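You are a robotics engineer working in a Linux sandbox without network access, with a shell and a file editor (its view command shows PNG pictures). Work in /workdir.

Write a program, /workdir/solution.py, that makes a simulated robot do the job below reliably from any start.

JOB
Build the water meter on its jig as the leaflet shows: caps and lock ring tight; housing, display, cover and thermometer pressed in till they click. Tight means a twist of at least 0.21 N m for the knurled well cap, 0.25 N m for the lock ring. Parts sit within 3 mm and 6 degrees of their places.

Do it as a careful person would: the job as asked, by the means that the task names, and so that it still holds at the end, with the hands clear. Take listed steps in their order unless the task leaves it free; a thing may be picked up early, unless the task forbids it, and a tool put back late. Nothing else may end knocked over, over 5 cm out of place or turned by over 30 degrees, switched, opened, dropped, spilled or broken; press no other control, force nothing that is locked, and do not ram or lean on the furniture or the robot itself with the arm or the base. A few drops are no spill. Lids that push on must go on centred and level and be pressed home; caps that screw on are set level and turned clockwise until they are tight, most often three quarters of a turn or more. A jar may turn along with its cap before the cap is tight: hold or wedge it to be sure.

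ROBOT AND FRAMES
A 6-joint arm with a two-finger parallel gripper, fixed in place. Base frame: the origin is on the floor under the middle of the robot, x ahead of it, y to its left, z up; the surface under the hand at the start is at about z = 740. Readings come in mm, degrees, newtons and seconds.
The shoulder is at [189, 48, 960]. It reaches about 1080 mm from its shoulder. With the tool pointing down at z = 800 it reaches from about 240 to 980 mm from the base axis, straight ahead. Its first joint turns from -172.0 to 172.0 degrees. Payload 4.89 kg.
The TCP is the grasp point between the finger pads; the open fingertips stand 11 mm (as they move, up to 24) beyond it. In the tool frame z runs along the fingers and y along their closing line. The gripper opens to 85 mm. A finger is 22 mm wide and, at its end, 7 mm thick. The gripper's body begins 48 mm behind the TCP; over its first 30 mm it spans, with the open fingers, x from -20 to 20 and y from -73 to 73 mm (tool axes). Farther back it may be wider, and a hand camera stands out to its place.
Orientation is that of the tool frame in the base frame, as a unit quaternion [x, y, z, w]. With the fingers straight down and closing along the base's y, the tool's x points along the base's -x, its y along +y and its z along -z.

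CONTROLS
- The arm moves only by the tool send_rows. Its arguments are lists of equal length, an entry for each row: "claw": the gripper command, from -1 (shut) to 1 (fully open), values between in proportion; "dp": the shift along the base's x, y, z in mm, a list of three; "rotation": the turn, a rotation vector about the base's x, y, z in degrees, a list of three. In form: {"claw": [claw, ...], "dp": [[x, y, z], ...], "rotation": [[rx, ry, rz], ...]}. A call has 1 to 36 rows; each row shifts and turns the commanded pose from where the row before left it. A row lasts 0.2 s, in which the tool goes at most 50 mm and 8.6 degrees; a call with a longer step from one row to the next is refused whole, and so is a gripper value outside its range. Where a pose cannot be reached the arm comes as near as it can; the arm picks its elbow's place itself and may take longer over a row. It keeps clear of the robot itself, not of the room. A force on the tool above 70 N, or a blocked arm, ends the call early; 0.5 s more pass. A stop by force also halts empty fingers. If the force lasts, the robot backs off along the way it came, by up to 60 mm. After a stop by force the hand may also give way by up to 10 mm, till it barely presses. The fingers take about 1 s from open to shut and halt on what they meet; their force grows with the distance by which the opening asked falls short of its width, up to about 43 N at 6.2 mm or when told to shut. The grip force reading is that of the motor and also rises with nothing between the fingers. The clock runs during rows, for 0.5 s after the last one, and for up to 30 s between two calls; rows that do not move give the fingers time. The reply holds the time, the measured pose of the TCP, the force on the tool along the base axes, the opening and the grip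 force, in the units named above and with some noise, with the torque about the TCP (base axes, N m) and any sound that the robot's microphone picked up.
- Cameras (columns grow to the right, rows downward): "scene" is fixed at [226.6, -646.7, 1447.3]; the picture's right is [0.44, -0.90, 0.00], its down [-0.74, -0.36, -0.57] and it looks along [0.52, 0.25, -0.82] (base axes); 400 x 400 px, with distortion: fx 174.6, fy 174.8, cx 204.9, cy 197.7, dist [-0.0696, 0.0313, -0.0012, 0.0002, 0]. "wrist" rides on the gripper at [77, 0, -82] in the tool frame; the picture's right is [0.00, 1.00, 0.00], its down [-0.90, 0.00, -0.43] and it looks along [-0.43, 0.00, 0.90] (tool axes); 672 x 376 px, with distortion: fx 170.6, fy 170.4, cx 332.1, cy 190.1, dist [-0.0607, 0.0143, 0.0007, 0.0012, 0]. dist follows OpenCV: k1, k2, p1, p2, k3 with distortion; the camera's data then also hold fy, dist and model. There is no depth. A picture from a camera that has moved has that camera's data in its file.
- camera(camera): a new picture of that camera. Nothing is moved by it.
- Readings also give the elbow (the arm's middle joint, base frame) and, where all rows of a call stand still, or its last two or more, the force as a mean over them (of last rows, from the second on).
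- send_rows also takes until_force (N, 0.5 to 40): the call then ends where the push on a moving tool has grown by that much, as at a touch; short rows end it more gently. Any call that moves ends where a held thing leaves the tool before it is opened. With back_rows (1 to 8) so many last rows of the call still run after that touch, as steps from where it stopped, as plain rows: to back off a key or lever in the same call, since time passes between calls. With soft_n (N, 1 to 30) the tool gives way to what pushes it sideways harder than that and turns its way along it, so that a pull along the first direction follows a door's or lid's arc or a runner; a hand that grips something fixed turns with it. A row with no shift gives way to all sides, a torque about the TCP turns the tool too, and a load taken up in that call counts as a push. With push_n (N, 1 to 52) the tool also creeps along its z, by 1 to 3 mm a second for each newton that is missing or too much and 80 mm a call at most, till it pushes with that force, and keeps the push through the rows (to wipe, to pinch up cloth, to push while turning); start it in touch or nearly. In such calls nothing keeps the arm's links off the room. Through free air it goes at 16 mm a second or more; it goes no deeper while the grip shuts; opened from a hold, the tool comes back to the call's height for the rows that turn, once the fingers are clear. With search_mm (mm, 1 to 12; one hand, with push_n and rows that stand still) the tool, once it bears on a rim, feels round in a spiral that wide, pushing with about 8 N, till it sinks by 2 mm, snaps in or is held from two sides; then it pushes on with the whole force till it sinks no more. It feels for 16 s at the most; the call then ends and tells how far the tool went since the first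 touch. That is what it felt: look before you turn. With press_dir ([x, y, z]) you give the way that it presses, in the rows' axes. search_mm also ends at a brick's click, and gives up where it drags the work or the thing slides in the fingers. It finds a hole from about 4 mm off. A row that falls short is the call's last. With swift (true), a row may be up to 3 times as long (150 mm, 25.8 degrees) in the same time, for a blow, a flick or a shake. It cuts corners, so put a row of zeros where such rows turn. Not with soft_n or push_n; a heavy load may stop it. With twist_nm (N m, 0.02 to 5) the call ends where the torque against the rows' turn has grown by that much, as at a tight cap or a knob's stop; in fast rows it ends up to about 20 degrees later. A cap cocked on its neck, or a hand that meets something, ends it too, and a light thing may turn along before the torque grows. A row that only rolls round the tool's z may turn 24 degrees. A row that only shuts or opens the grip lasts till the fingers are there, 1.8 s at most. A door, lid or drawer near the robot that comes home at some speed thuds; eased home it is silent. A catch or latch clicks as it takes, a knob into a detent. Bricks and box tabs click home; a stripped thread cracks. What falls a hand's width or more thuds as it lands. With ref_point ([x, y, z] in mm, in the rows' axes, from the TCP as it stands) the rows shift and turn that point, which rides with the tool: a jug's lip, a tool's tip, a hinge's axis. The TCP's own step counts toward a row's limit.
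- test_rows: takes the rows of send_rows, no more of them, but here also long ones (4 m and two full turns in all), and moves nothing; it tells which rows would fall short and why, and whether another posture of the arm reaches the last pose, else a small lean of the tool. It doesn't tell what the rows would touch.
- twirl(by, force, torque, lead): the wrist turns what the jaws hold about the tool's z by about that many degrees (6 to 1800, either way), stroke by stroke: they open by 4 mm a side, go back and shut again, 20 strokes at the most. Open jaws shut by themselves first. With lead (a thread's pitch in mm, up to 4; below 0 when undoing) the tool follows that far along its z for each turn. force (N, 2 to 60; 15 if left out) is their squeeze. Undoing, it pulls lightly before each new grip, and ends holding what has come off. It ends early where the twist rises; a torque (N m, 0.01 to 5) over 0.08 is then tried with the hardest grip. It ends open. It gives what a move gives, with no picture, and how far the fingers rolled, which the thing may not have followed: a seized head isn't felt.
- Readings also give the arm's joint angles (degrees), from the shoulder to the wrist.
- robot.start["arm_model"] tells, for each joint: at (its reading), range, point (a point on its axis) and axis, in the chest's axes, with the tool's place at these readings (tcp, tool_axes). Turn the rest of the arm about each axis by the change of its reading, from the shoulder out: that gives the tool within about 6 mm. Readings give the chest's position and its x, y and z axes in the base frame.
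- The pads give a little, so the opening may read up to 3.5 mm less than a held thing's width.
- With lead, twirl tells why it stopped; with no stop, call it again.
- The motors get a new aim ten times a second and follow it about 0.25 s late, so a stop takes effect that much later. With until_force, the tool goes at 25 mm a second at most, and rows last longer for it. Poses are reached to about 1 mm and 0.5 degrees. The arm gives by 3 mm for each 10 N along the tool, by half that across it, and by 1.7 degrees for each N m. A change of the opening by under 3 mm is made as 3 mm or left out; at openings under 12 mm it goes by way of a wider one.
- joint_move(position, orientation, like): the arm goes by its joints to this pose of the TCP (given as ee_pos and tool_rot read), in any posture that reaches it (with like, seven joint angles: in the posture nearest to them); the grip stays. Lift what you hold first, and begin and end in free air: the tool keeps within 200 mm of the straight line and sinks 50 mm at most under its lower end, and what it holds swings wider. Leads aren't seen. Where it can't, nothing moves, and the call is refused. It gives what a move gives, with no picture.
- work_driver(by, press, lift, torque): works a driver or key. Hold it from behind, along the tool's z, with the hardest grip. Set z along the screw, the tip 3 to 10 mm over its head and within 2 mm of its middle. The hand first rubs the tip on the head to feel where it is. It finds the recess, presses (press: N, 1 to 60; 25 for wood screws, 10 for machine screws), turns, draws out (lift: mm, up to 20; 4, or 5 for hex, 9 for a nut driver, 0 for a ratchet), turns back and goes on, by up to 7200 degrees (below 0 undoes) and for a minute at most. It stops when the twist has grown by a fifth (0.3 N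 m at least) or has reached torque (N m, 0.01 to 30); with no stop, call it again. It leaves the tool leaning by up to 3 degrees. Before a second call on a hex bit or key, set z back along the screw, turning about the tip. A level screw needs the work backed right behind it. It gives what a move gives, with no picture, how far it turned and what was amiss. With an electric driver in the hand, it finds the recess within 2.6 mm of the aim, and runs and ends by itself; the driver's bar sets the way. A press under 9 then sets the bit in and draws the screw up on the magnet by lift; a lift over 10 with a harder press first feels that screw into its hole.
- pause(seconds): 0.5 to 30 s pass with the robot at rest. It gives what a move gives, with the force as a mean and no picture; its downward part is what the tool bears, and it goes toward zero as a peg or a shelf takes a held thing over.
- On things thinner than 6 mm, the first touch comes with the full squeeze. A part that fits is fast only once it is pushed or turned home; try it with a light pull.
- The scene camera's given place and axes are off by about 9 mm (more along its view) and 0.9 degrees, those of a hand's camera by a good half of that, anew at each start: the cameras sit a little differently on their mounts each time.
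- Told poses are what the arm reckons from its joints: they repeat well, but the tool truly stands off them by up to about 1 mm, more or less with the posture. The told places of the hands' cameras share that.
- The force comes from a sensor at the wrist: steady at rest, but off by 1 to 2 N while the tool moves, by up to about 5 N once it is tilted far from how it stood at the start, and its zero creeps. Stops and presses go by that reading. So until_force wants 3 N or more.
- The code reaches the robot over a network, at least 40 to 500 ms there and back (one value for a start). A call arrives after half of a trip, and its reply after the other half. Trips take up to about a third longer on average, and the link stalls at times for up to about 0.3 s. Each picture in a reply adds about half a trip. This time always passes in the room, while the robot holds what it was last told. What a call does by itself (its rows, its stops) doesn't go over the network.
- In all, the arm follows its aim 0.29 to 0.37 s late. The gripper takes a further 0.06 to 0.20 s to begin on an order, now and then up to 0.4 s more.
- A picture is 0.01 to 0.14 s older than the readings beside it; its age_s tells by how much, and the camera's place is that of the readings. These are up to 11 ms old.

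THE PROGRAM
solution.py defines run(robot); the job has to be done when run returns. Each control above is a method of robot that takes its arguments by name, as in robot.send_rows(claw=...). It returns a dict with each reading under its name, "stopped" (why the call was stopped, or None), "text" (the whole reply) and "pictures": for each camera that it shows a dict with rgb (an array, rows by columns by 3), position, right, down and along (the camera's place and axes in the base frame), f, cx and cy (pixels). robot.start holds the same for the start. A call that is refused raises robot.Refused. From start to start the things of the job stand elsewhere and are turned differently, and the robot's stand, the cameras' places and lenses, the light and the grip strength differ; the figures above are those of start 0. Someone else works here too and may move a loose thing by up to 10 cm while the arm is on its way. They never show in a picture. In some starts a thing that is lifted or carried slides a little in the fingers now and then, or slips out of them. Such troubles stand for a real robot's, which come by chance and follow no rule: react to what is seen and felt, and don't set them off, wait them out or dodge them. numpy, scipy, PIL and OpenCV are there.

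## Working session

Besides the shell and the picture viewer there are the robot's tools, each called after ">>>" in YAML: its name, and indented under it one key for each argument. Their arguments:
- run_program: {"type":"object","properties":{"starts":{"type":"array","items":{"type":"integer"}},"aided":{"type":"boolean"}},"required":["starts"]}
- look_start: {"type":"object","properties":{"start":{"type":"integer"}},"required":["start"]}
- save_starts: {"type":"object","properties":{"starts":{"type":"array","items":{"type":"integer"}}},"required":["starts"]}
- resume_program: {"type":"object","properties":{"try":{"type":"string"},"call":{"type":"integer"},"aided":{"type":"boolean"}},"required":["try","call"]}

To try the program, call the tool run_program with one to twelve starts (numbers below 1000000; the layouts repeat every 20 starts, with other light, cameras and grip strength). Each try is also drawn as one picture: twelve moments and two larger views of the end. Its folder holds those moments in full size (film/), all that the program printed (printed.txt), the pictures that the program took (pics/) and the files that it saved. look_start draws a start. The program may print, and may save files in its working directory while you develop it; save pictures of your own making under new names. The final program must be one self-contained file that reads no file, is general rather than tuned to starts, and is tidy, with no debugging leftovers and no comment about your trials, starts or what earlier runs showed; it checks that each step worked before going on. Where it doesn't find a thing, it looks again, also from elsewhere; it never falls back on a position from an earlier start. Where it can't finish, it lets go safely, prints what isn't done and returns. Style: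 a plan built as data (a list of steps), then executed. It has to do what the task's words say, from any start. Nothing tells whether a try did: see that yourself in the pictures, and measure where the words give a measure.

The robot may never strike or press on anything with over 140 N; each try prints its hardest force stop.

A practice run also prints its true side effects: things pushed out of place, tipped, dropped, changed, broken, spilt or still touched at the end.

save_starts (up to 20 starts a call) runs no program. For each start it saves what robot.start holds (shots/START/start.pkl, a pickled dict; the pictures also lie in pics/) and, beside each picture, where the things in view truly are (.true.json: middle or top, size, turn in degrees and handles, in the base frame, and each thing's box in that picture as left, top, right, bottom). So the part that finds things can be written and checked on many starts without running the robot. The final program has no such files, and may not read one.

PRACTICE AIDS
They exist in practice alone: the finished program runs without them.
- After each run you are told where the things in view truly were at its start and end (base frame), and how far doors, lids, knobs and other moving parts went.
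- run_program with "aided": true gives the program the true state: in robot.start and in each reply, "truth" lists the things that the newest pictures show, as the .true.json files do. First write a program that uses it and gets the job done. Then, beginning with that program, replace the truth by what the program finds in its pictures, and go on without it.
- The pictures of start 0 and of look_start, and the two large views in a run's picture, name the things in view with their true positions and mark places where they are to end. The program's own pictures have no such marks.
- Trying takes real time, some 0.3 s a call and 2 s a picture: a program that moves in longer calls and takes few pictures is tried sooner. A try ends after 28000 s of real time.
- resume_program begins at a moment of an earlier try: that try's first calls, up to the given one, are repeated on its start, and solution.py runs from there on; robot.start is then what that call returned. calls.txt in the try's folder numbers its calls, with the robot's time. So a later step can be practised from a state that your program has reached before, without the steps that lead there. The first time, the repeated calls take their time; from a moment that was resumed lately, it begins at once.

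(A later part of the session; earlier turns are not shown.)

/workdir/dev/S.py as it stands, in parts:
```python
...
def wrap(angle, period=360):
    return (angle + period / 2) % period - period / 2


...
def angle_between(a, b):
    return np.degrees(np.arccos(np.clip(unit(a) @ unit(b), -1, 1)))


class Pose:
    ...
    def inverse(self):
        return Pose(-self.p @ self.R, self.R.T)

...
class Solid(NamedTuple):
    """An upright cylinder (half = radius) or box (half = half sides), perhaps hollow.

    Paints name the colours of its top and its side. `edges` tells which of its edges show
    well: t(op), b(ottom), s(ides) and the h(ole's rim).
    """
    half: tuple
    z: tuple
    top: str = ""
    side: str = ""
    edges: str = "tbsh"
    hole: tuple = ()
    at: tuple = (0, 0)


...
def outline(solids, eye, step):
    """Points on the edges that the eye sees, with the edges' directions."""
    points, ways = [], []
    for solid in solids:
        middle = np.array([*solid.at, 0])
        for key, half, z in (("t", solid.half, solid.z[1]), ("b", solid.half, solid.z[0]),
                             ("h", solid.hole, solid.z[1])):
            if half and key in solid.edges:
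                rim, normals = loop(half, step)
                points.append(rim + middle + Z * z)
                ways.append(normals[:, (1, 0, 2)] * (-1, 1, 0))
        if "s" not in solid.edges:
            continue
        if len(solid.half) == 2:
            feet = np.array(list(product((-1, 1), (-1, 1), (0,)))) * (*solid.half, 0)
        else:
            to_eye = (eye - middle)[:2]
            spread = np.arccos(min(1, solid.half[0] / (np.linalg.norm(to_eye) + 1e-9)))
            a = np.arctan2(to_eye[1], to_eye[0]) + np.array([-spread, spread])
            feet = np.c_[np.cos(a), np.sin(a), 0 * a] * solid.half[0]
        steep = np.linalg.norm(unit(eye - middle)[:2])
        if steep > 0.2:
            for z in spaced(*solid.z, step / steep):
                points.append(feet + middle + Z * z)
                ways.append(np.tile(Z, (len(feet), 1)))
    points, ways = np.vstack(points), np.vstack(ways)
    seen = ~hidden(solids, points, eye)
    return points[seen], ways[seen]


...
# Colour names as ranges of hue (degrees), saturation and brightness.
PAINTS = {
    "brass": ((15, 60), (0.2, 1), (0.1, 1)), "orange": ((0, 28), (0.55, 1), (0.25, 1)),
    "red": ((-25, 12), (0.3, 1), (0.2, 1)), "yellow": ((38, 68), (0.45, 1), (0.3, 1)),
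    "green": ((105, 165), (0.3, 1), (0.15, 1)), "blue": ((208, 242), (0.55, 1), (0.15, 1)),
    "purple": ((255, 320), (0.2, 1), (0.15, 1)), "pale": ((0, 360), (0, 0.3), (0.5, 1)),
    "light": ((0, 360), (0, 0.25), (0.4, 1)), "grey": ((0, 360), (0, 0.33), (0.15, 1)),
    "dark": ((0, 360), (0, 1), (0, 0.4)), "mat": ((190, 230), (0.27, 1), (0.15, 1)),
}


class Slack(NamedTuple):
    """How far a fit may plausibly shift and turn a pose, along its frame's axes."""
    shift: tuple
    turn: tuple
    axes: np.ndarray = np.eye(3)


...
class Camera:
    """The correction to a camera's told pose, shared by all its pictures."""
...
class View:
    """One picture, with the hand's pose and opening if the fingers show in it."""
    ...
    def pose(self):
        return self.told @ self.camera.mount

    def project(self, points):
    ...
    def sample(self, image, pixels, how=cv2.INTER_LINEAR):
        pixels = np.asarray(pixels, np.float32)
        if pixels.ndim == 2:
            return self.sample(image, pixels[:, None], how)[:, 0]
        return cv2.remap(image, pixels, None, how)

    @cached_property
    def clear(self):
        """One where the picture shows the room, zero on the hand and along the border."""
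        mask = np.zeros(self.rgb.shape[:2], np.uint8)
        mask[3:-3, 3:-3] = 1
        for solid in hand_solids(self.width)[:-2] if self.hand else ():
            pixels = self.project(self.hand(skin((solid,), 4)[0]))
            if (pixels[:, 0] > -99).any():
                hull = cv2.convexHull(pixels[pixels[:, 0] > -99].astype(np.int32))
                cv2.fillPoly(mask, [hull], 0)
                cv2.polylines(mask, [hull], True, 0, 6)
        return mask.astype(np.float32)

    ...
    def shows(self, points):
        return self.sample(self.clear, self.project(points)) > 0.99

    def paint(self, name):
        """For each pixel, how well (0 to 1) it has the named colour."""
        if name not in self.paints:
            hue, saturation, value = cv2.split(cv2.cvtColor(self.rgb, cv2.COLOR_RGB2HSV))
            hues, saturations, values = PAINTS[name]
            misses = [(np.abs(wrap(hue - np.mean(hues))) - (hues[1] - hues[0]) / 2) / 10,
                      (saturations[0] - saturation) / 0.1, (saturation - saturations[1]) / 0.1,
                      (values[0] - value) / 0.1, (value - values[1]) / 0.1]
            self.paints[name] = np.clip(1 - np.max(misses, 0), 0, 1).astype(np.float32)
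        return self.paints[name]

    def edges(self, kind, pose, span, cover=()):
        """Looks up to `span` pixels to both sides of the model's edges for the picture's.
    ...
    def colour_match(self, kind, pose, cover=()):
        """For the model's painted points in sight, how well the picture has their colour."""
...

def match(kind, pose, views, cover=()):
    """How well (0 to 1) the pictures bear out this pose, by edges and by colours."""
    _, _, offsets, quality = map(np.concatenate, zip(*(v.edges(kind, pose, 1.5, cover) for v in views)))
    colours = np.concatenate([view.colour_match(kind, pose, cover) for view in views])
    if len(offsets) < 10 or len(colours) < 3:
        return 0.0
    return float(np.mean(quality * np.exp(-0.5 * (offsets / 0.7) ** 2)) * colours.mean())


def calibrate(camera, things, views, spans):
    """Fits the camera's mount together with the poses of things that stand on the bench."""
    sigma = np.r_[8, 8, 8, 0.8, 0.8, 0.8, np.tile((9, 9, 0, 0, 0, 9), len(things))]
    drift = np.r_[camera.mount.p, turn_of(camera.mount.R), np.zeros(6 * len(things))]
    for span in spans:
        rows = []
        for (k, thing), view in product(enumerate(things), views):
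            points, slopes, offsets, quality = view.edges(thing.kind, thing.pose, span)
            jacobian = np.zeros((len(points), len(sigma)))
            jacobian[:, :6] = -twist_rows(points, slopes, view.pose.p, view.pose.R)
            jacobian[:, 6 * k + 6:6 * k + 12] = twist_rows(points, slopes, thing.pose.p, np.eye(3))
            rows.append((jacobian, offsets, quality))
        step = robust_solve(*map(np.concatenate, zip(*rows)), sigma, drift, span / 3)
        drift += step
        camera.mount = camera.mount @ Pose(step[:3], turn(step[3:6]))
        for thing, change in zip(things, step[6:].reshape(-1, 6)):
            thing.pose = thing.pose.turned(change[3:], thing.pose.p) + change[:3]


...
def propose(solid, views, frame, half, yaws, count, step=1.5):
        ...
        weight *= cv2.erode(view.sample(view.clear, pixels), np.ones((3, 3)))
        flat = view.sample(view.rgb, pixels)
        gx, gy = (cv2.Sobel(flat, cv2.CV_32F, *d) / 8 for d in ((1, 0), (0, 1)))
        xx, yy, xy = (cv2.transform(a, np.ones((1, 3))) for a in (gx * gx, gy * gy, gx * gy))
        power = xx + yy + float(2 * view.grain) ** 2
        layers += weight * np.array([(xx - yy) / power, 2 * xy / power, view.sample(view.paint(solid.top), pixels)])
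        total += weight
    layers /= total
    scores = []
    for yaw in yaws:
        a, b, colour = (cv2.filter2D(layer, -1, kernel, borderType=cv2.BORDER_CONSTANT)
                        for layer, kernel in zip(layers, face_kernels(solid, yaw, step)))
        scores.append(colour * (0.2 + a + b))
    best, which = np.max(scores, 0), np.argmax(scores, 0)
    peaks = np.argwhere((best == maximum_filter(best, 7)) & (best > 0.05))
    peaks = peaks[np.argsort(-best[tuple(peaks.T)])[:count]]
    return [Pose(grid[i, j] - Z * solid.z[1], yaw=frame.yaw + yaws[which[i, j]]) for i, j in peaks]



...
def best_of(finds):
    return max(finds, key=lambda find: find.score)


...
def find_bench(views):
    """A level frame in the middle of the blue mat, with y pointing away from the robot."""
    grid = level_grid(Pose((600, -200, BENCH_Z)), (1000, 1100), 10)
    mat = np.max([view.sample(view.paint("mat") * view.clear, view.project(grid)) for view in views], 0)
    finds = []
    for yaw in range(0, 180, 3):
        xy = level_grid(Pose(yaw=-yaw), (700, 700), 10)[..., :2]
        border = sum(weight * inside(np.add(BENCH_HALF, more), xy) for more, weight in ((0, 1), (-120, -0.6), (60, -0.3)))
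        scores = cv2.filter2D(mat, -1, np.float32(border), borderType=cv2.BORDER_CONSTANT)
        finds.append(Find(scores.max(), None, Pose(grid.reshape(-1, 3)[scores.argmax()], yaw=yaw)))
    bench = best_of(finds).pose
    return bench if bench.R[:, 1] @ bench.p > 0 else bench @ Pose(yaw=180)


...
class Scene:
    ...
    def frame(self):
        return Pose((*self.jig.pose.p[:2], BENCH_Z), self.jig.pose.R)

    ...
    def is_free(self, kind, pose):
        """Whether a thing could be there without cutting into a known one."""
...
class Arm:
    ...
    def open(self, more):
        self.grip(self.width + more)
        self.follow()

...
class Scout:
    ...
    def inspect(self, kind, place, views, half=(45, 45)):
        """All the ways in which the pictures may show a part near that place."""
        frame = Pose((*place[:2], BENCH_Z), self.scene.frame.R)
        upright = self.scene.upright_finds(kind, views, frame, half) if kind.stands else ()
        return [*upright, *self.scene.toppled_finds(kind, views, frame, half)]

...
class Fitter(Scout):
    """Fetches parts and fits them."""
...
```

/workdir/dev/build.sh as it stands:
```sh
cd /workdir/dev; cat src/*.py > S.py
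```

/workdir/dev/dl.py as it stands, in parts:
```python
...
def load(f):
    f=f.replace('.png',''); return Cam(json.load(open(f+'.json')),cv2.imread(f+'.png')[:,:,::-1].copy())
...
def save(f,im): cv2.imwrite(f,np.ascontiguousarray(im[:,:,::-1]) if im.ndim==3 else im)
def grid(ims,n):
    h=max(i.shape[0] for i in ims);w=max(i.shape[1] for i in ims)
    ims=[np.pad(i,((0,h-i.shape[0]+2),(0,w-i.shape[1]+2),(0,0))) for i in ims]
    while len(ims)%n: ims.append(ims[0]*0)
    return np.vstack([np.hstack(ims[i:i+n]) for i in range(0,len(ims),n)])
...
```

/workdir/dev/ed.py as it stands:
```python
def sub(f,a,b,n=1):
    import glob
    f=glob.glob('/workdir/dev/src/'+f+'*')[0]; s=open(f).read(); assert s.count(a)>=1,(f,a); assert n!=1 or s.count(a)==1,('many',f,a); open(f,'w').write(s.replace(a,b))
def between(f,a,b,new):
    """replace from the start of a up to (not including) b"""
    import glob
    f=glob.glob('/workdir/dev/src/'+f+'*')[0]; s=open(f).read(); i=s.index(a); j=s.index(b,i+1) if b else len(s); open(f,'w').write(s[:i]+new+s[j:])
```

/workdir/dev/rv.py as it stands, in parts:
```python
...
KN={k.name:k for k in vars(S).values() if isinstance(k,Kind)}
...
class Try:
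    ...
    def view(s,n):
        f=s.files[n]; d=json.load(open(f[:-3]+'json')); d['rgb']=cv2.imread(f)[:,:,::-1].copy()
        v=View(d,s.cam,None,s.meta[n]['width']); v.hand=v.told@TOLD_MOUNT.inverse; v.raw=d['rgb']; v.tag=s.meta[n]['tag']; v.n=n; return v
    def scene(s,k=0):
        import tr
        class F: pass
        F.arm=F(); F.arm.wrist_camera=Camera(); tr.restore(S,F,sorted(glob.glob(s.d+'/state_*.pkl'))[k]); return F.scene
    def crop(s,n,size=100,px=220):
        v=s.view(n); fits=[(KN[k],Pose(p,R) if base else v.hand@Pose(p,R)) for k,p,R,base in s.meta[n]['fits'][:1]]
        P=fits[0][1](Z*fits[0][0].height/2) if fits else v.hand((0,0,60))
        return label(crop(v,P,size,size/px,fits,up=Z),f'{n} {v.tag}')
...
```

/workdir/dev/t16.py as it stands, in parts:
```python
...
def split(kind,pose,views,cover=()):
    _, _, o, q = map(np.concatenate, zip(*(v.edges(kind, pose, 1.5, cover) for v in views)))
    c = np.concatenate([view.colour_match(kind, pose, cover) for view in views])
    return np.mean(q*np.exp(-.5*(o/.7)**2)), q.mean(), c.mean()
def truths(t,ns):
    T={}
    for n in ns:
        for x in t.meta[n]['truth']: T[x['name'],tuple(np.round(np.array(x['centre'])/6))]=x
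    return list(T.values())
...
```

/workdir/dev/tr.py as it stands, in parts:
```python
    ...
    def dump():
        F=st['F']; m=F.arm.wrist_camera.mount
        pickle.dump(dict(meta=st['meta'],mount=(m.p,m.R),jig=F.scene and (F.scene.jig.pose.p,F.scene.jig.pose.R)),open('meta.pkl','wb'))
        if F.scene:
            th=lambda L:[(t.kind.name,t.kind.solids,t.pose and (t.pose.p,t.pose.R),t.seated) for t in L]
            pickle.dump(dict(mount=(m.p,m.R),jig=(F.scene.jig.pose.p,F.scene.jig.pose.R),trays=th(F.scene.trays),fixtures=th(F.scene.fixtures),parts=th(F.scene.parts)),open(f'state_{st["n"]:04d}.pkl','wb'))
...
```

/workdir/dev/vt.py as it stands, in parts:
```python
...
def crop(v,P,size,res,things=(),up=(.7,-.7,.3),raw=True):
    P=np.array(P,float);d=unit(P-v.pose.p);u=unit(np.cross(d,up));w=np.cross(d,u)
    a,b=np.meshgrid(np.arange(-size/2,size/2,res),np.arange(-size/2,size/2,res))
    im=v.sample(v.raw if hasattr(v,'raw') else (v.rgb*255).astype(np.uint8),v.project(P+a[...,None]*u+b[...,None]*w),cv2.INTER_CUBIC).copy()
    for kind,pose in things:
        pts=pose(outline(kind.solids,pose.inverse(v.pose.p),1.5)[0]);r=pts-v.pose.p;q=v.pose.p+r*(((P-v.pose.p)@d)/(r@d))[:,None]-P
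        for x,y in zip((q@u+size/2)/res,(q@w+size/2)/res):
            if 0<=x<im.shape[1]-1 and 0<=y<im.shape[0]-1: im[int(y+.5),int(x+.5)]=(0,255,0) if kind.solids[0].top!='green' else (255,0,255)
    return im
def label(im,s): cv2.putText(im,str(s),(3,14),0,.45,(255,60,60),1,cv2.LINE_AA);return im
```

View /workdir/dev/a.png

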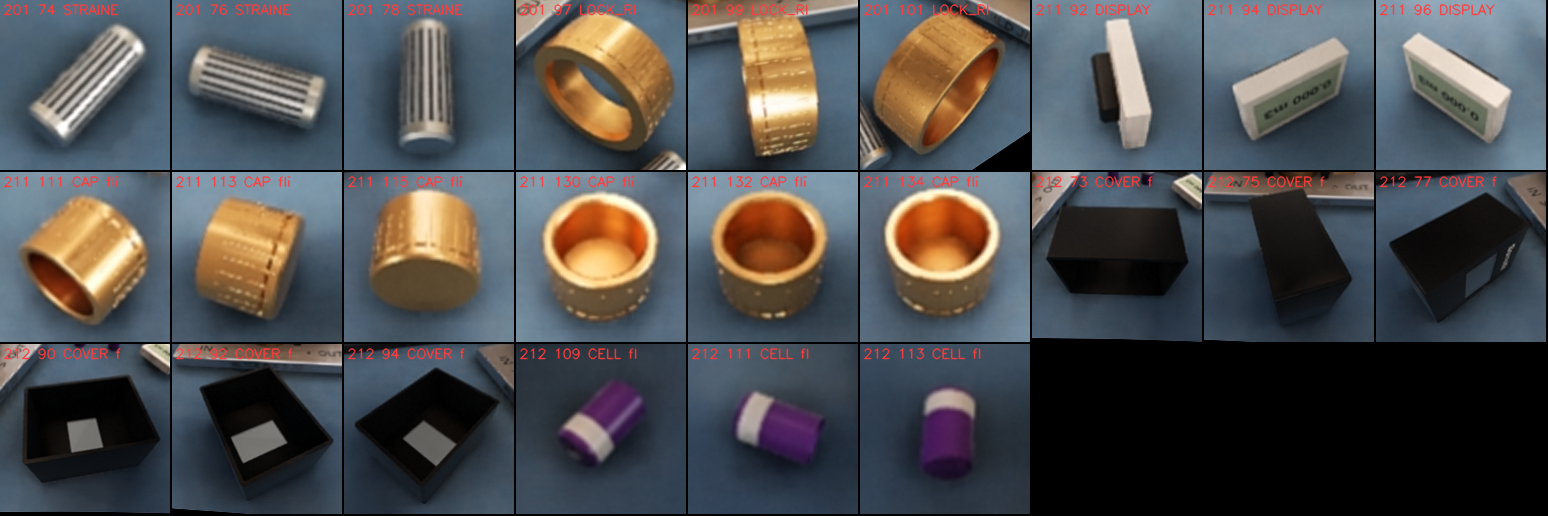

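```bash
cd /workdir/dev; cat > t20.py <<'EOF'
import pickle,numpy as np,cv2,S
D,W=pickle.load(open('col.pkl','rb'))
def hsv(c): return cv2.cvtColor(c[None].astype(np.float32),cv2.COLOR_RGB2HSV)[0]
def member(name,h):
    hu,s,v=h.T; H,Sa,V=S.PAINTS[name]
    return np.clip(1-np.max([(np.abs(S.wrap(hu-np.mean(H)))-(H[1]-H[0])/2)/10,(Sa[0]-s)/.1,(s-Sa[1])/.1,(V[0]-v)/.1,(v-V[1])/.1],0),0,1)
for k in sorted(D,key=lambda k:(k[1],k[0])):
    hs={s:hsv(c) for s,c in D[k].items()}; mid=np.mean(S.PAINTS[k[1]][0])
    f=lambda i,q,g:g([np.percentile(S.wrap(h[:,0]-mid)+mid if i==0 else h[:,i],q) for h in hs.values()])
    m=[member(k[1],h).mean() for h in hs.values()]
    print(f'{k[1]:7}{k[0][-14:]:15}{"top " if k[2] else "side"} H {f(0,20,min):4.0f} {f(0,80,max):4.0f}  S {f(1,20,min):.2f} {f(1,80,max):.2f}  V {f(2,20,min):.2f} {f(2,80,max):.2f}  member min {min(m):.2f} mean {np.mean(m):.2f}')
EOF
python3 t20.py; cat > t21.py <<'EOF'
from t16 import *
ims=[]
for s in (130,133,126):
    t=Try(17,s)
    for n,e in t.meta.items():
        for x in e['truth']:
            if x['name']==sys.argv[1] and x['foot_top_z'][0]<750:
                v=t.view(n); P=np.array(x['centre']); d=np.linalg.norm(v.pose.p-P); el=(v.pose.p-P)[2]/d
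                if v.shows(P[None])[0] and el<.8: ims.append((d,label(crop(v,P,70,70/190,[],up=Z),f'{s} {n} {d:.0f}')))
dl.save('a.png',dl.grid([a for d,a in sorted(ims,key=lambda a:a[0])[:16]],8))
EOF
python3 t21.py "measuring chamber"
```

```text
blue   head housing   side H  217  224  S 0.33 0.83  V 0.19 0.55  member min 0.60 mean 0.84
blue   head housing   top  H  215  224  S 0.29 0.68  V 0.34 0.68  member min 0.26 mean 0.60
blue   turn cartridge side H  221  233  S 0.40 0.87  V 0.29 0.78  member min 0.73 mean 0.83
blue   turn cartridge top  H  217  225  S 0.46 0.82  V 0.52 0.94  member min 0.61 mean 0.94
brass  urled well cap top  H   26   60  S 0.07 0.69  V 0.47 1.00  member min 0.65 mean 0.96
brass  urled well cap side H   20   38  S 0.27 0.72  V 0.11 0.50  member min 0.84 mean 0.97
brass  lock ring      top  H   26   51  S 0.20 0.68  V 0.45 1.00  member min 0.92 mean 0.98
brass  lock ring      side H   23   36  S 0.39 0.73  V 0.09 0.41  member min 0.93 mean 0.99
dark   drive magnet   side H    7  354  S 0.03 0.71  V 0.02 0.62  member min 0.75 mean 0.97
dark   drive magnet   top  H    7  354  S 0.03 0.38  V 0.05 0.40  member min 0.89 mean 0.98
dark   head cover     top  H    9  337  S 0.02 0.22  V 0.12 0.54  member min 0.72 mean 0.80
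dark   head cover     side H   10  340  S 0.03 0.24  V 0.04 0.14  member min 1.00 mean 1.00
dark   mesh strainer  side H   21  338  S 0.01 0.44  V 0.07 0.35  member min 0.95 mean 0.97
dark    circuit board top  H    1  359  S 0.13 0.52  V 0.13 0.42  member min 0.88 mean 0.98
dark    circuit board side H    0  360  S 0.43 0.97  V 0.04 0.22  member min 1.00 mean 1.00
dark   in thermometer side H   29   53  S 0.15 0.93  V 0.16 0.83  member min 0.00 mean 0.70
green  bowl seal      top  H  126  144  S 0.33 0.55  V 0.29 0.66  member min 0.91 mean 0.96
green  bowl seal      side H   36  214  S 0.03 0.60  V 0.09 0.78  member min 0.62 mean 0.81
grey   display block  side H    6  351  S 0.02 0.19  V 0.27 0.77  member min 1.00 mean 1.00
grey   lithium cell   side H    9  344  S 0.03 0.20  V 0.22 0.86  member min 0.99 mean 1.00
grey   suring chamber side H    8  344  S 0.02 0.28  V 0.24 0.89  member min 0.90 mean 0.99
grey   mesh strainer  top  H    3  347  S 0.02 0.14  V 0.38 0.99  member min 1.00 mean 1.00
grey   turn cartridge side H   12  345  S 0.01 0.25  V 0.23 0.81  member min 0.96 mean 0.99
grey   in thermometer side H   23  219  S 0.01 0.53  V 0.39 0.84  member min 0.70 mean 0.90
grey   sealing bell   side H   11  320  S 0.01 0.22  V 0.13 0.57  member min 0.81 mean 0.94
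grey   sealing bell   top  H   13  333  S 0.01 0.19  V 0.26 0.73  member min 0.97 mean 0.99
grey   shield ring    side H   10  261  S 0.01 0.38  V 0.21 0.65  member min 0.84 mean 0.99
grey   shield ring    top  H   11  322  S 0.00 0.16  V 0.54 0.95  member min 1.00 mean 1.00
light  suring chamber top  H    9  277  S 0.00 0.14  V 0.63 0.98  member min 1.00 mean 1.00
orange impeller       side H   13   21  S 0.76 0.96  V 0.33 0.92  member min 0.97 mean 1.00
orange impeller       top  H   14   27  S 0.59 0.89  V 0.53 0.98  member min 0.93 mean 0.99
pale   display block  top  H   29  153  S 0.02 0.19  V 0.60 0.96  member min 0.94 mean 0.98
purple lithium cell   top  H  268  325  S 0.12 0.59  V 0.36 0.89  member min 0.74 mean 0.84
purple lithium cell   side H  238  331  S 0.16 0.69  V 0.12 0.56  member min 0.63 mean 0.83
red     circuit board top  H   -4    9  S 0.44 0.84  V 0.25 0.77  member min 0.81 mean 0.90
red     circuit board side H   -5    4  S 0.49 0.84  V 0.25 0.55  member min 0.90 mean 0.99
yellow in thermometer side H   31   53  S 0.15 0.86  V 0.23 0.97  member min 0.63 mean 0.96
yellow in thermometer top  H   32   44  S 0.25 0.92  V 0.15 0.78  member min 0.31 mean 0.76
```

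View /workdir/dev/a.png

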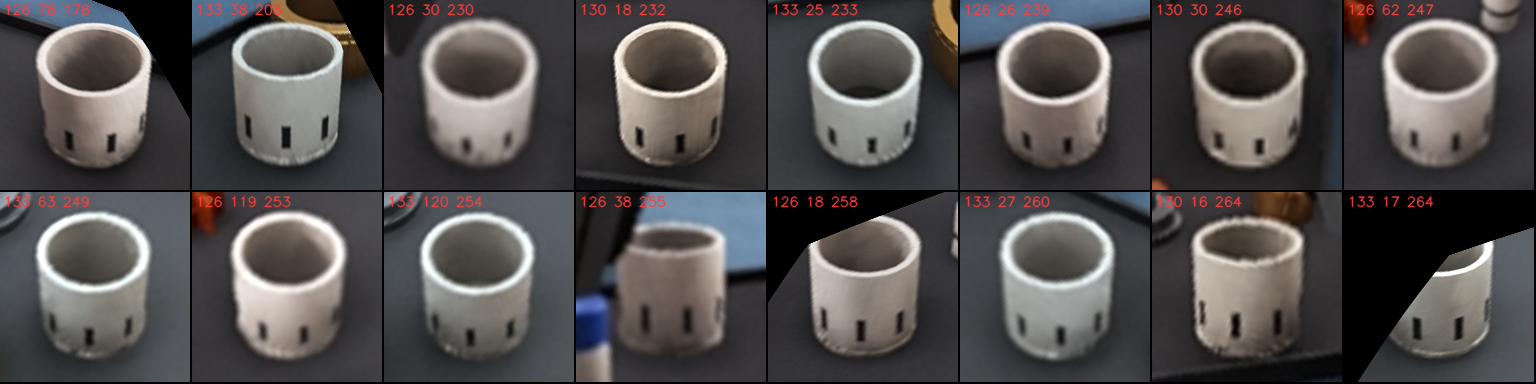

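```bash
cd /workdir/dev; cat > t22.py <<'EOF'
from t16 import *
def start_views(d):
    out=[]
    for c in('scene','wrist'):
        p=json.load(open(d+f'/pics/000_{c}.json')); p['rgb']=cv2.imread(d+f'/pics/000_{c}.png')[:,:,::-1].copy(); out.append(View(p,Camera()))
    return out
if __name__=='__main__':
  for d in sorted(glob.glob('/workdir/runs/01[67]_start*')):
    run,s=d.split('/')[-1].split('_start')
    try: t=Try(run,s); ns=[n for n,e in t.meta.items() if e['tag'].strip()=='take_bearings'][1:14]; V=[t.view(n) for n in ns]; assert len(V)>10
    except Exception as e: continue
    b=t.jig.inverse@find_bench(start_views(d))
    g=t.jig(np.array([(x,y,0) for x in range(-100,101,10) for y in range(-200,-80,10)]))
    h=np.vstack([cv2.cvtColor(v.sample(v.rgb,v.project(g[v.shows(g)]))[None],cv2.COLOR_RGB2HSV)[0] for v in V if v.shows(g).any()])
    # back edge of the mat at both ends, seen in the sweep
    e=[]
    for x in(-430,430):
        line=t.jig(np.array([(x,y,0) for y in range(200,480,2)])); m=np.max([v.sample(v.paint('mat')*v.clear,v.project(line)) for v in V],0); e.append(200+2*int((m>.5).sum()))
    print(s,b.p[:2].round(),round(b.yaw,1),'mat',np.percentile(h,[25,75],axis=0).T.round(2).tolist(),'back',e,'leaflet',t.scene().frame.inverse(t.scene().fixtures[0].pose.p).round()[:2])
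EOF
python3 t22.py 2>&1 | sed 's/\([0-9]\.[0-9][0-9]\)[0-9]*/\1/g'
```

```text
100 [23. 62.] -3.0 mat [[207.57, 209.68], [0.29, 0.35], [0.59, 0.69]] back [294, 378] leaflet [-186.  118.]
Traceback (most recent call last):
  File "/workdir/dev/t22.py", line 19, in <module>
    print(s,b.p[:2].round(),round(b.yaw,1),'mat',np.percentile(h,[25,75],axis=0).T.round(2).tolist(),'back',e,'leaflet',t.scene().frame.inverse(t.scene().fixtures[0].pose.p).round()[:2])
                                                                                                                                                ~~~~~~~~~~~~~~~~~~^^^
IndexError: list index out of range
```

```bash
cd /workdir/dev; sed -i "s/,'leaflet',t.scene().frame.inverse(t.scene().fixtures\[0\].pose.p).round()\[:2\])/,'jig',t.jig.p[:2].round())/" t22.py; python3 t22.py 2>&1 | sed 's/\([0-9]\.[0-9][0-9]\)[0-9]*/\1/g'; grep -h "^jig" ../runs/01[67]*/trace.txt | sed 's/.*leaflet//' | tr '\n' ';'
```

```text
100 [23. 62.] -3.0 mat [[207.57, 209.68], [0.29, 0.35], [0.59, 0.69]] back [294, 378] jig [ 632. -370.]
102 [ 97. 346.] -0.0 mat [[26.92, 29.94], [0.15, 0.22], [0.41, 0.56]] back [480, 368] jig [524. -57.]
106 [ 9. 63.] -0.1 mat [[210.09, 212.0], [0.39, 0.41], [0.48, 0.56]] back [288, 362] jig [ 632. -230.]
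107 [ 8. 54.] 0.0 mat [[208.24, 209.88], [0.3, 0.34], [0.59, 0.67]] back [306, 364] jig [ 598. -266.]
108 [16. 68.] 0.0 mat [[203.79, 205.98], [0.31, 0.34], [0.54, 0.61]] back [366, 254] jig [ 633. -370.]
109 [-13.  53.] 0.0 mat [[207.62, 208.52], [0.38, 0.4], [0.46, 0.5]] back [364, 364] jig [ 704. -372.]
110 [-12.  69.] 0.0 mat [[205.4, 206.2], [0.33, 0.36], [0.47, 0.59]] back [362, 346] jig [ 563. -300.]
113 [ 8. 53.] 0.0 mat [[208.41, 209.88], [0.4, 0.43], [0.58, 0.65]] back [248, 384] jig [ 668. -337.]
116 [ 8. 67.] 0.0 mat [[208.91, 210.12], [0.37, 0.4], [0.38, 0.43]] back [338, 360] jig [ 598. -407.]
117 [-7. 54.] 0.1 mat [[205.12, 206.76], [0.38, 0.42], [0.61, 0.67]] back [326, 370] jig [ 527. -267.]
118 [ 8. 55.] 0.0 mat [[211.15, 212.29], [0.4, 0.42], [0.38, 0.45]] back [370, 350] jig [ 597. -265.]
119 [-25.  67.] 0.0 mat [[210.6, 211.66], [0.34, 0.37], [0.5, 0.55]] back [316, 376] jig [ 775. -301.]
122 [ 9. 54.] -0.0 mat [[205.85, 206.86], [0.35, 0.37], [0.47, 0.52]] back [372, 376] jig [ 669. -335.]
126 [16. 69.] 0.0 mat [[208.94, 210.91], [0.36, 0.38], [0.56, 0.62]] back [306, 356] jig [ 633. -230.]
128 [ 2. 53.] -0.0 mat [[207.51, 208.89], [0.34, 0.36], [0.47, 0.52]] back [378, 314] jig [ 633. -371.]
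130 [ 8. 62.] 0.0 mat [[209.95, 210.83], [0.35, 0.38], [0.42, 0.52]] back [366, 296] jig [ 562. -301.]
133 [ 9. 69.] 0.0 mat [[205.88, 207.68], [0.4, 0.44], [0.64, 0.71]] back [262, 386] jig [ 668. -335.]
137 [-13.  62.] 0.0 mat [[209.82, 212.36], [0.38, 0.43], [0.53, 0.63]] back [318, 394] jig [ 527. -265.]
139 [-4. 61.] -0.0 mat [[211.07, 211.92], [0.46, 0.48], [0.56, 0.64]] back [320, 378] jig [ 774. -300.]
201 [-5. 62.] 0.1 mat [[203.94, 205.84], [0.32, 0.34], [0.53, 0.6]] back [366, 290] jig [ 632. -230.]
203 [14. 63.] 0.1 mat [[210.72, 211.53], [0.36, 0.39], [0.48, 0.54]] back [376, 362] jig [ 526. -336.]
211 [-4. 56.] -0.0 mat [[204.37, 205.9], [0.22, 0.28], [0.58, 0.67]] back [324, 372] jig [ 598. -194.]
212 [13. 68.] 0.1 mat [[208.87, 210.0], [0.31, 0.34], [0.41, 0.46]] back [266, 374] jig [ 561. -372.]
 [-185.6  117.7    0. ] y0 t63.0; [-124.6  135.1    0. ] y-4 t63.0; [ 10.1 133.2  -0. ] y-5 t63.0; [-38.1 162.8  -0. ] y1 t63.0; [-29.2 132.   -0. ] y-3 t63.0; [-124.9  137.9   -0. ] y4 t63.0; [-77.3 148.8  -0. ] y-2 t63.0; [-84.2 144.8   0. ] y-0 t63.0; [-35.4 152.8  -0. ] y-0 t63.0; [-118.6  160.4   -0. ] y-2 t63.0; [-157.   146.3   -0. ] y-6 t63.0; [-124.2  135.2   -0. ] y-4 t63.0; [  9.9 132.9  -0. ] y-5 t63.0; [-33.3 132.3   0. ] y-3 t63.0; [-124.8  138.3   -0. ] y4 t63.0; [-100.4  145.9   -0. ] y-0 t63.0; [-118.8  159.3   -0. ] y-2 t63.0; [ 38.  132.1  -0. ] y-1 t63.0; [-61.9 156.3  -0. ] y0 t63.0; [-129.4  145.1   -0. ] y2 t63.0;
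```

```bash
cd /workdir/dev; cp -r src src_ctx4
cat > p1.py <<'EOF'
from ed import *
# --- geometry: under rims
sub('a_','''    well: t(op), b(ottom), s(ides) and the h(ole's rim).''','''    well: t(op), b(ottom), s(ides), the h(ole's rim) and its rim u(nderneath).''')
sub('a_','''                             ("h", solid.hole, solid.z[1])):''','''                             ("h", solid.hole, solid.z[1]), ("u", solid.hole, solid.z[0])):''')
# --- paints, memory
between('c_','PAINTS = {','class Slack','''PAINTS = {
    "brass": ((15, 60), (0.2, 1), (0.1, 1)), "orange": ((0, 28), (0.55, 1), (0.25, 1)),
    "red": ((-25, 12), (0.3, 1), (0.2, 1)), "yellow": ((35, 68), (0.45, 1), (0.25, 1)),
    "green": ((105, 165), (0.3, 1), (0.15, 1)), "blue": ((215, 242), (0.42, 1), (0.1, 1)),
    "purple": ((250, 332), (0.2, 1), (0.05, 1)), "pale": ((0, 360), (0, 0.3), (0.5, 1)),
    "light": ((0, 360), (0, 0.25), (0.4, 1)), "grey": ((0, 360), (0, 0.33), (0.12, 1)),
    "dark": ((0, 360), (0, 1), (0, 0.4)), "mat": ((190, 230), (0.27, 1), (0.15, 1)),
}


''')
sub('c_','''        return cv2.remap(image, pixels, None, how)
''','''        values = cv2.remap(image, pixels, None, how)
        return values / np.float32(255) if values.dtype == np.uint8 else values
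''')
sub('c_','''"""One where the picture shows the room, zero on the hand and along the border."""''','''"""A mask of where the picture shows the room: not on the hand, nor along the border."""''')
sub('c_','mask[3:-3, 3:-3] = 1','mask[3:-3, 3:-3] = 255')
sub('c_','return mask.astype(np.float32)','return mask')
sub('c_','''"""For each pixel, how well (0 to 1) it has the named colour."""''','''"""A mask of how well each pixel has the named colour."""''')
sub('c_','np.clip(1 - np.max(misses, 0), 0, 1).astype(np.float32)','np.uint8(255 * np.clip(1 - np.max(misses, 0), 0, 1))')
sub('c_','''    scores = []
    for yaw in yaws:''','''    best, best_yaw = np.zeros((2, *grid.shape[:2]), np.float32)
    for yaw in yaws:''')
sub('c_','''        scores.append(colour * (0.2 + a + b))
    best, which = np.max(scores, 0), np.argmax(scores, 0)
''','''        score = colour * (0.2 + a + b)
        best_yaw[score > best] = yaw
        best = np.maximum(best, score)
''')
sub('c_','frame.yaw + yaws[which[i, j]]','frame.yaw + best_yaw[i, j]')
sub('d_','view.paint("mat") * view.clear','view.paint("mat") & view.clear')
between('c_','def match(','def calibrate','''def agreement(kind, pose, views, cover=()):
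    """For each edge point, how well (0 to 1) the pictures bear out this pose by edges and colours."""
    _, _, offsets, quality = map(np.concatenate, zip(*(v.edges(kind, pose, 1.5, cover) for v in views)))
    colours = np.concatenate([view.colour_match(kind, pose, cover) for view in views])
    if len(offsets) < 10 or len(colours) < 3:
        return np.zeros(1)
    return quality * np.exp(-0.5 * (offsets / 0.7) ** 2) * colours.mean()


def match(kind, pose, views, cover=()):
    return agreement(kind, pose, views, cover).mean()


''')
EOF
python3 p1.py; sh build.sh; python3 t16.py 17:203 17:139 17:211; cat t6.py
```

```text
17:203 grain 0.0079 jig [0.64 0.84 0.95] mean rgb [0.4  0.42 0.45]
    | seal 0.67,0.82,0.85 | block 0.73,0.90,0.99 | magnet 0.47,0.81,0.91 | cover 0.58,0.84,0.90 | housin 0.45,0.73,0.83 | impell 0.54,0.69,1.00 | cap 0.63,0.82,1.00 | cap 0.60,0.79,1.00 | cell 0.56,0.73,0.85 | cell 0.51,0.71,0.86 | lock 0.62,0.87,1.00 | meas 0.74,0.95,1.00 | strain 0.57,0.71,0.97 | board 0.56,0.79,0.94 | cartri 0.64,0.80,0.91 | bell 0.63,0.81,0.94 | shie 0.49,0.88,0.89
17:139 grain 0.0109 jig [0.69 0.87 0.94] mean rgb [0.37 0.42 0.48]
    | seal 0.71,0.88,0.97 | magnet 0.46,0.64,0.93 | cover 0.73,0.86,0.89 | housin 0.58,0.78,1.00 | impell 0.52,0.71,0.96 | cap 0.61,0.81,0.99 | cap 0.69,0.82,1.00 | cell 0.65,0.82,0.92 | cell 0.36,0.48,0.65 | lock 0.75,0.88,0.95 | meas 0.77,0.91,1.00 | strain 0.53,0.69,0.96 | board 0.66,0.79,0.90 | cartri 0.66,0.78,0.98 | bell 0.64,0.82,0.97 | shie 0.55,0.81,1.00
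17:211 grain 0.0083 jig [0.73 0.89 0.95] mean rgb [0.52 0.52 0.52]
    | seal 0.80,0.90,0.85 | magnet 0.61,0.87,0.93 | cover 0.76,0.90,0.82 | housin 0.68,0.85,0.71 | impell 0.57,0.71,0.96 | cap 0.79,0.91,0.94 | cap 0.84,0.93,0.95 | cell 0.72,0.89,0.86 | cell 0.56,0.72,0.85 | lock 0.81,0.93,0.97 | meas 0.78,0.94,0.99 | strain 0.80,0.93,0.96 | board 0.69,0.81,0.93 | cartri 0.66,0.80,0.96 | bell 0.72,0.88,0.95 | shie 0.75,0.90,1.00
"""offline planner test on truth poses"""
from vt import *
import time,sys
from scipy.spatial.transform import Rotation as Rot
KN={s.kind.name:s.kind for s in PLAN}
class Old:
    def __init__(s,*a): pass
class U(pickle.Unpickler):
    def find_class(s,m,n): return Old if n in('Scene','Thing','Kind') else super().find_class(m,n)
for s in dl.logs(7,8):
    if len(sys.argv)>1 and str(s) not in sys.argv[1:]: continue
    old,cam=U(open(f'scene_{s}.pk','rb')).load(); L,T=dl.getlog(dl.logs(7,8)[s])
    sc=Scene(old.jig.pose@Pose((0,60,0))); sc.trays=[Thing(k,t.pose) for k,t in zip((WHITE_TRAY,DARK_TRAY),old.trays)]
    sc.fixtures=[Thing(LEAFLET,old.fixtures[0].pose@Pose(X*a)) for a in(-60,60)]
    for t in old.parts:
        k=KN.get(t.kind.name,HOLDER); p=t.pose
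        ts=[x for x in T if x['name']==k.name]
        if len(ts)==1 and k in(CAP,CELL): ts=[]
        if len(ts)==2 and k is CELL: ts=[ts[sum(q.kind is CELL for q in sc.parts)]]
        if ts and k is CELL and ts[0]['tilt']>80: p=Pose((*ts[0]['centre'][:2],744))@CELL.resting(ON_SIDE)
        elif ts and (p is None or min(np.linalg.norm(x['centre']-p(Z*k.height/2)) for x in ts)>4 or (p.tilt>20 and ts[0]['tilt']<3)):
            p=Pose((*ts[-1]['centre'][:2],ts[-1]['foot_top_z'][0]))
        sc.parts.append(Thing(k,p))
        if k.stand: sc.fixtures.append(Thing(Kind('stand',(k.stand,)),p))
    f=Fitter.__new__(Fitter); f.scene=sc; out=[]; t00=time.time()
    for st in PLAN:
        part=[p for p in sc.parts if p.kind is st.kind and not p.seated][0]; txt=''
        for _ in range(3):
            t0=time.time()
            try: m,ok=f.plan(part,st,[])
            except Trouble as e: txt+=' NONE'; break
            lean=lambda h:round(angle_between(h.R[:,2],-Z)); yaw=lambda h: round(wrap(yaw_and_lean(h.R)[0]+45))
            if m.cost>3.5 or not ok or txt: txt+=f' [{"" if ok else "PARK "}c{m.cost:.1f} g{m.grasp.cost:.1f} lean{lean(m.pick.hand)}/{lean(m.place.hand)} yaw{yaw(m.pick.hand)}/{yaw(m.place.hand)} +{m.pick.opening-m.grasp.width:.0f}/{m.place.opening-m.grasp.width:.0f} {time.time()-t0:.1f}s]'
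            if ok: break
            part.pose=m.place.hand@m.grasp.held
        if txt: out.append(st.kind.name.split()[-1]+txt)
        part.pose=f.seat(st); part.seated=True
    print(s,round(time.time()-t00),'s',*out,sep=' | ',flush=True)
```

```bash
cd /workdir/dev; cat > t23.py <<'EOF'
"""close-look test set: triples of look_round pictures with a loose part near their focus"""
from t16 import *
import os,time
def build():
    C=[]
    for d in sorted(glob.glob('/workdir/runs/01[5-9]_start*')+glob.glob('/workdir/runs/02*_start*')):
        run,s=d.split('/')[-1].split('_start')
        try: t=Try(run,s); sc=t.scene(); assert sc.trays
        except Exception: continue
        ns=[n for n,e in t.meta.items() if e['tag'].endswith(('look_round','flip'))]; seen=set()
        for i in range(0,len(ns)-2,3):
            g=ns[i:i+3]
            if g[2]-g[0]>12: continue
            V=[json.load(open(t.files[n][:-3]+'json')) for n in g]
            P=np.array([v['position'] for v in V]); focus=P[1]+sc.frame.R@np.array([0,65,0]); 
            for x in truths(t,g):
                k=KN.get(x['name']); key=(x['name'],x['tilt']//20,*np.round(np.array(x['centre'])/8))
                if k and k.holds and np.hypot(*(x['centre']-focus)[:2])<40 and x['foot_top_z'][0]<762 and key not in seen:
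                    seen.add(key); C.append((run,s,g,x,focus))
    pickle.dump(C,open('close.pkl','wb')); return C
def case(c):
    run,s,g,x,focus=c; t=Try(run,s); sc=t.scene(); sc.parts=[p for p in sc.parts if p.pose and p.kind.name!=x['name'] and np.linalg.norm(p.middle-x['centre'])>p.kind.radius+6]
    f=Fitter.__new__(Fitter); f.scene=sc; return f,[t.view(n) for n in g],KN[x['name']]
if __name__=='__main__':
    C=build() if 'build' in sys.argv else pickle.load(open('close.pkl','rb')); ims=[]
    for c in C:
        x=c[3]
        if ('odd' in sys.argv)!=(x['tilt']>20): continue
        if len(sys.argv)>2 and not any(a in x['name'] or a=='build' for a in sys.argv[2:]): continue
        f,V,k=case(c); t0=time.time(); F=[a for a in f.inspect(k,c[4],V) if f.scene.is_free(k,a.pose)]
        if not F: print(c[0],c[1],k.name,'nothing'); continue
        b=best_of(F); d=np.linalg.norm(b.middle-x['centre']); ok=d<4 and abs(b.pose.tilt-x['tilt'])<12
        rival=max([a.score for a in F if np.linalg.norm(a.middle-b.middle)>5 or angle_between(a.pose.R[:,2],b.pose.R[:,2])>30]+[0])
        print(c[0],c[1],f'{k.name[-11:]:11} true t{x["tilt"]:3} -> t{b.pose.tilt:3.0f} d{d:4.1f} s{b.score:.2f} rival {rival:.2f} {time.time()-t0:.1f}s','' if ok else 'BAD',flush=True)
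        if not ok or 'odd' in sys.argv:
            size=max(50,2.6*max(k.radius,k.height/2)); ims.append(label(crop(V[1],x['centre'],size,size/170,[(k,b.pose)],up=Z),f'{c[1]} {b.score:.2f}'))
    if ims: dl.save('a.png',dl.grid(ims[:36],9))
EOF
timeout 570 python3 t23.py odd build
```

```text
015 0 thermometer true t 90 -> t 92 d 0.9 s0.44 rival 0.22 0.7s 
015 0 thermometer true t 90 -> t 90 d 1.3 s0.50 rival 0.20 0.8s 
015 1 thermometer true t 90 -> t 92 d 2.7 s0.24 rival 0.13 1.5s 
016 100 ed well cap true t180 -> t  0 d 1.3 s0.57 rival 0.36 0.7s BAD
016 100 ed well cap true t180 -> t  0 d 0.9 s0.63 rival 0.49 0.8s BAD
016 106 thermometer true t 90 -> t 89 d 0.7 s0.46 rival 0.24 0.7s 
016 109 thermometer true t 90 -> t 91 d 1.6 s0.53 rival 0.26 1.3s 
016 110 impeller    true t107 -> t107 d 2.7 s0.30 rival 0.16 1.4s 
016 110 impeller    true t107 -> t 99 d 1.7 s0.24 rival 0.20 1.6s 
016 116 thermometer true t 90 -> t 91 d 0.8 s0.47 rival 0.20 0.6s 
016 118 splay block true t 37 -> t 37 d 0.5 s0.46 rival 0.25 7.1s 
016 118 thermometer true t 90 -> t 91 d 0.4 s0.48 rival 0.25 0.6s 
016 119 splay block true t 37 -> t 36 d 1.2 s0.57 rival 0.31 8.2s 
016 119 thermometer true t 90 -> t 89 d19.1 s0.27 rival 0.27 0.8s BAD
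017 122 thermometer true t 90 -> t 91 d 0.8 s0.49 rival 0.28 1.4s 
017 128 ithium cell true t 90 -> t 86 d 2.1 s0.36 rival 0.11 1.8s 
017 128 thermometer true t 90 -> t 87 d 1.0 s0.42 rival 0.20 1.4s 
017 128 ithium cell true t 90 -> t 84 d 2.4 s0.33 rival 0.10 1.7s 
017 130 thermometer true t 90 -> t 90 d 1.0 s0.49 rival 0.23 1.4s 
017 133 thermometer true t 90 -> t 89 d 0.9 s0.44 rival 0.23 0.7s 
017 133 thermometer true t 90 -> t 90 d 0.8 s0.49 rival 0.22 1.2s 
017 139 splay block true t 37 -> t 37 d 1.0 s0.59 rival 0.25 7.3s 
017 139 thermometer true t 90 -> t 92 d 0.8 s0.45 rival 0.25 0.8s 
017 201 thermometer true t 90 -> t 90 d 2.4 s0.25 rival 0.15 0.8s 
017 201 sh strainer true t 90 -> t 89 d 5.8 s0.18 rival 0.17 3.7s BAD
017 201 sh strainer true t 90 -> t 93 d 0.3 s0.27 rival 0.26 3.8s 
017 201 lock ring   true t 90 -> t 92 d 6.3 s0.16 rival 0.14 3.8s BAD
017 203 thermometer true t 90 -> t 91 d 1.9 s0.46 rival 0.24 0.7s 
017 211 splay block true t 90 -> t 90 d 8.2 s0.44 rival 0.30 8.7s BAD
017 211 ed well cap true t 90 -> t  0 d 5.2 s0.22 rival 0.21 1.3s BAD
017 211 ed well cap true t180 -> t  0 d 1.3 s0.59 rival 0.34 0.7s BAD
017 212 thermometer true t 90 -> t 88 d 1.8 s0.49 rival 0.23 0.5s 
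017 212 head cover  true t 90 -> t 90 d14.4 s0.25 rival 0.23 5.9s BAD
017 212 head cover  true t180 -> t  0 d 1.1 s0.41 rival 0.25 6.5s BAD
017 212 ithium cell true t 90 -> t 91 d 2.0 s0.31 rival 0.20 1.5s [ WARN:0@87.403] global loadsave.cpp:1063 imwrite_ Unsupported depth image for selected encoder is fallbacked to CV_8U.
```

View /workdir/dev/a.png

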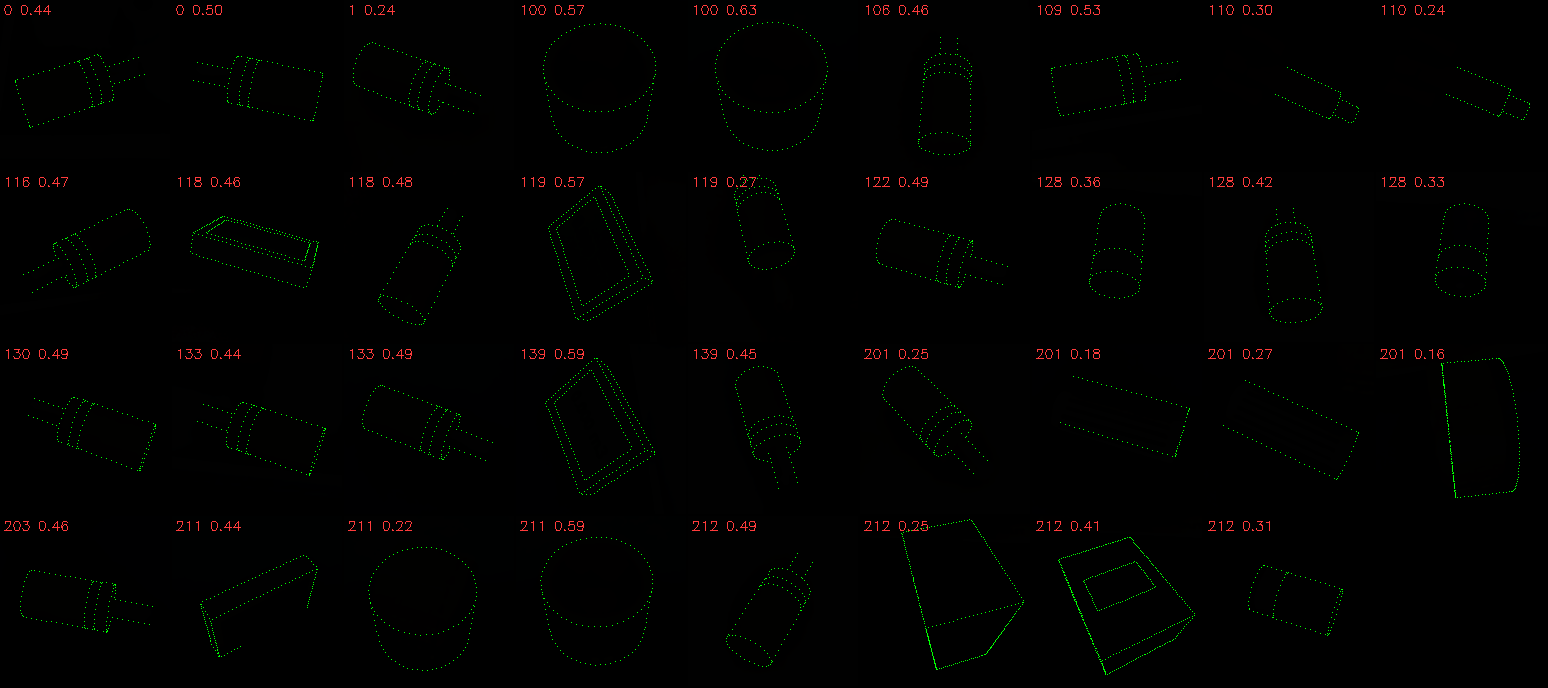

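```bash
cd /workdir/dev; python3 - <<'EOF'
s=open('vt.py').read()
s=s.replace("im=v.sample(v.raw if hasattr(v,'raw') else (v.rgb*255).astype(np.uint8),v.project(P+a[...,None]*u+b[...,None]*w),cv2.INTER_CUBIC).copy()","im=np.uint8(255*v.sample(v.raw if hasattr(v,'raw') else (v.rgb*255).astype(np.uint8),v.project(P+a[...,None]*u+b[...,None]*w),cv2.INTER_CUBIC)+.5)")
open('vt.py','w').write(s)
EOF
cat > t24.py <<'EOF'
"""show cases: t24.py start:kindword ..."""
from t23 import *
C=pickle.load(open('close.pkl','rb')); ims=[]
for a in sys.argv[1:]:
    s,w=a.split(':')
    for c in [c for c in C if c[1]==s and w in c[3]['name'] and c[3]['tilt']>20][:1]:
        f,V,k=case(c); x=c[3]; b=best_of([a for a in f.inspect(k,c[4],V) if f.scene.is_free(k,a.pose)]); size=max(60,2.6*max(k.radius,k.height/2))
        print(a,x['foot_top_z'],x['yaw'],x['tilt'],f.scene.frame.inverse(x['centre']),f.scene.frame.inverse(b.middle),np.round(split(k,b.pose,V),2))
        ims+=[label(crop(v,x['centre'],size,size/190,[(k,b.pose)],up=Z),f'{s} {b.score:.2f}') for v in V]
dl.save('a.png',dl.grid(ims,9 if len(ims)>6 else 6))
EOF
python3 t24.py 1:thermo 119:thermo 201:thermo 128:cell 110:impeller 201:lock
```

```text
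1:thermo [744.0, 758.0] -107.0 90 [199.1 -63.2  11. ] [196.7 -62.1  11.5] [0.4 0.6 0.7]
119:thermo [744.0, 758.0] 127.0 90 [331.7 -53.7  11. ] [327.4 -35.2  11.1] [0.4 0.5 0.8]
201:thermo [744.0, 758.0] -107.0 90 [198.6 -63.2  11. ] [196.8 -61.8  11.7] [0.5 0.6 0.7]
128:cell [737.0, 757.0] 39.0 90 [ 228.5 -197.7    7. ] [ 228.8 -196.1    8.3] [0.5 0.7 0.9]
110:impeller [724.0, 778.0] 89.0 107 [   0.6 -140.3   11. ] [   2.9 -141.6   11.5] [0.4 0.5 0.8]
201:lock [730.0, 809.0] -49.0 90 [  19.8 -116.5   29. ] [  25.9 -117.5   29.6] [0.2 0.4 0.9]
```

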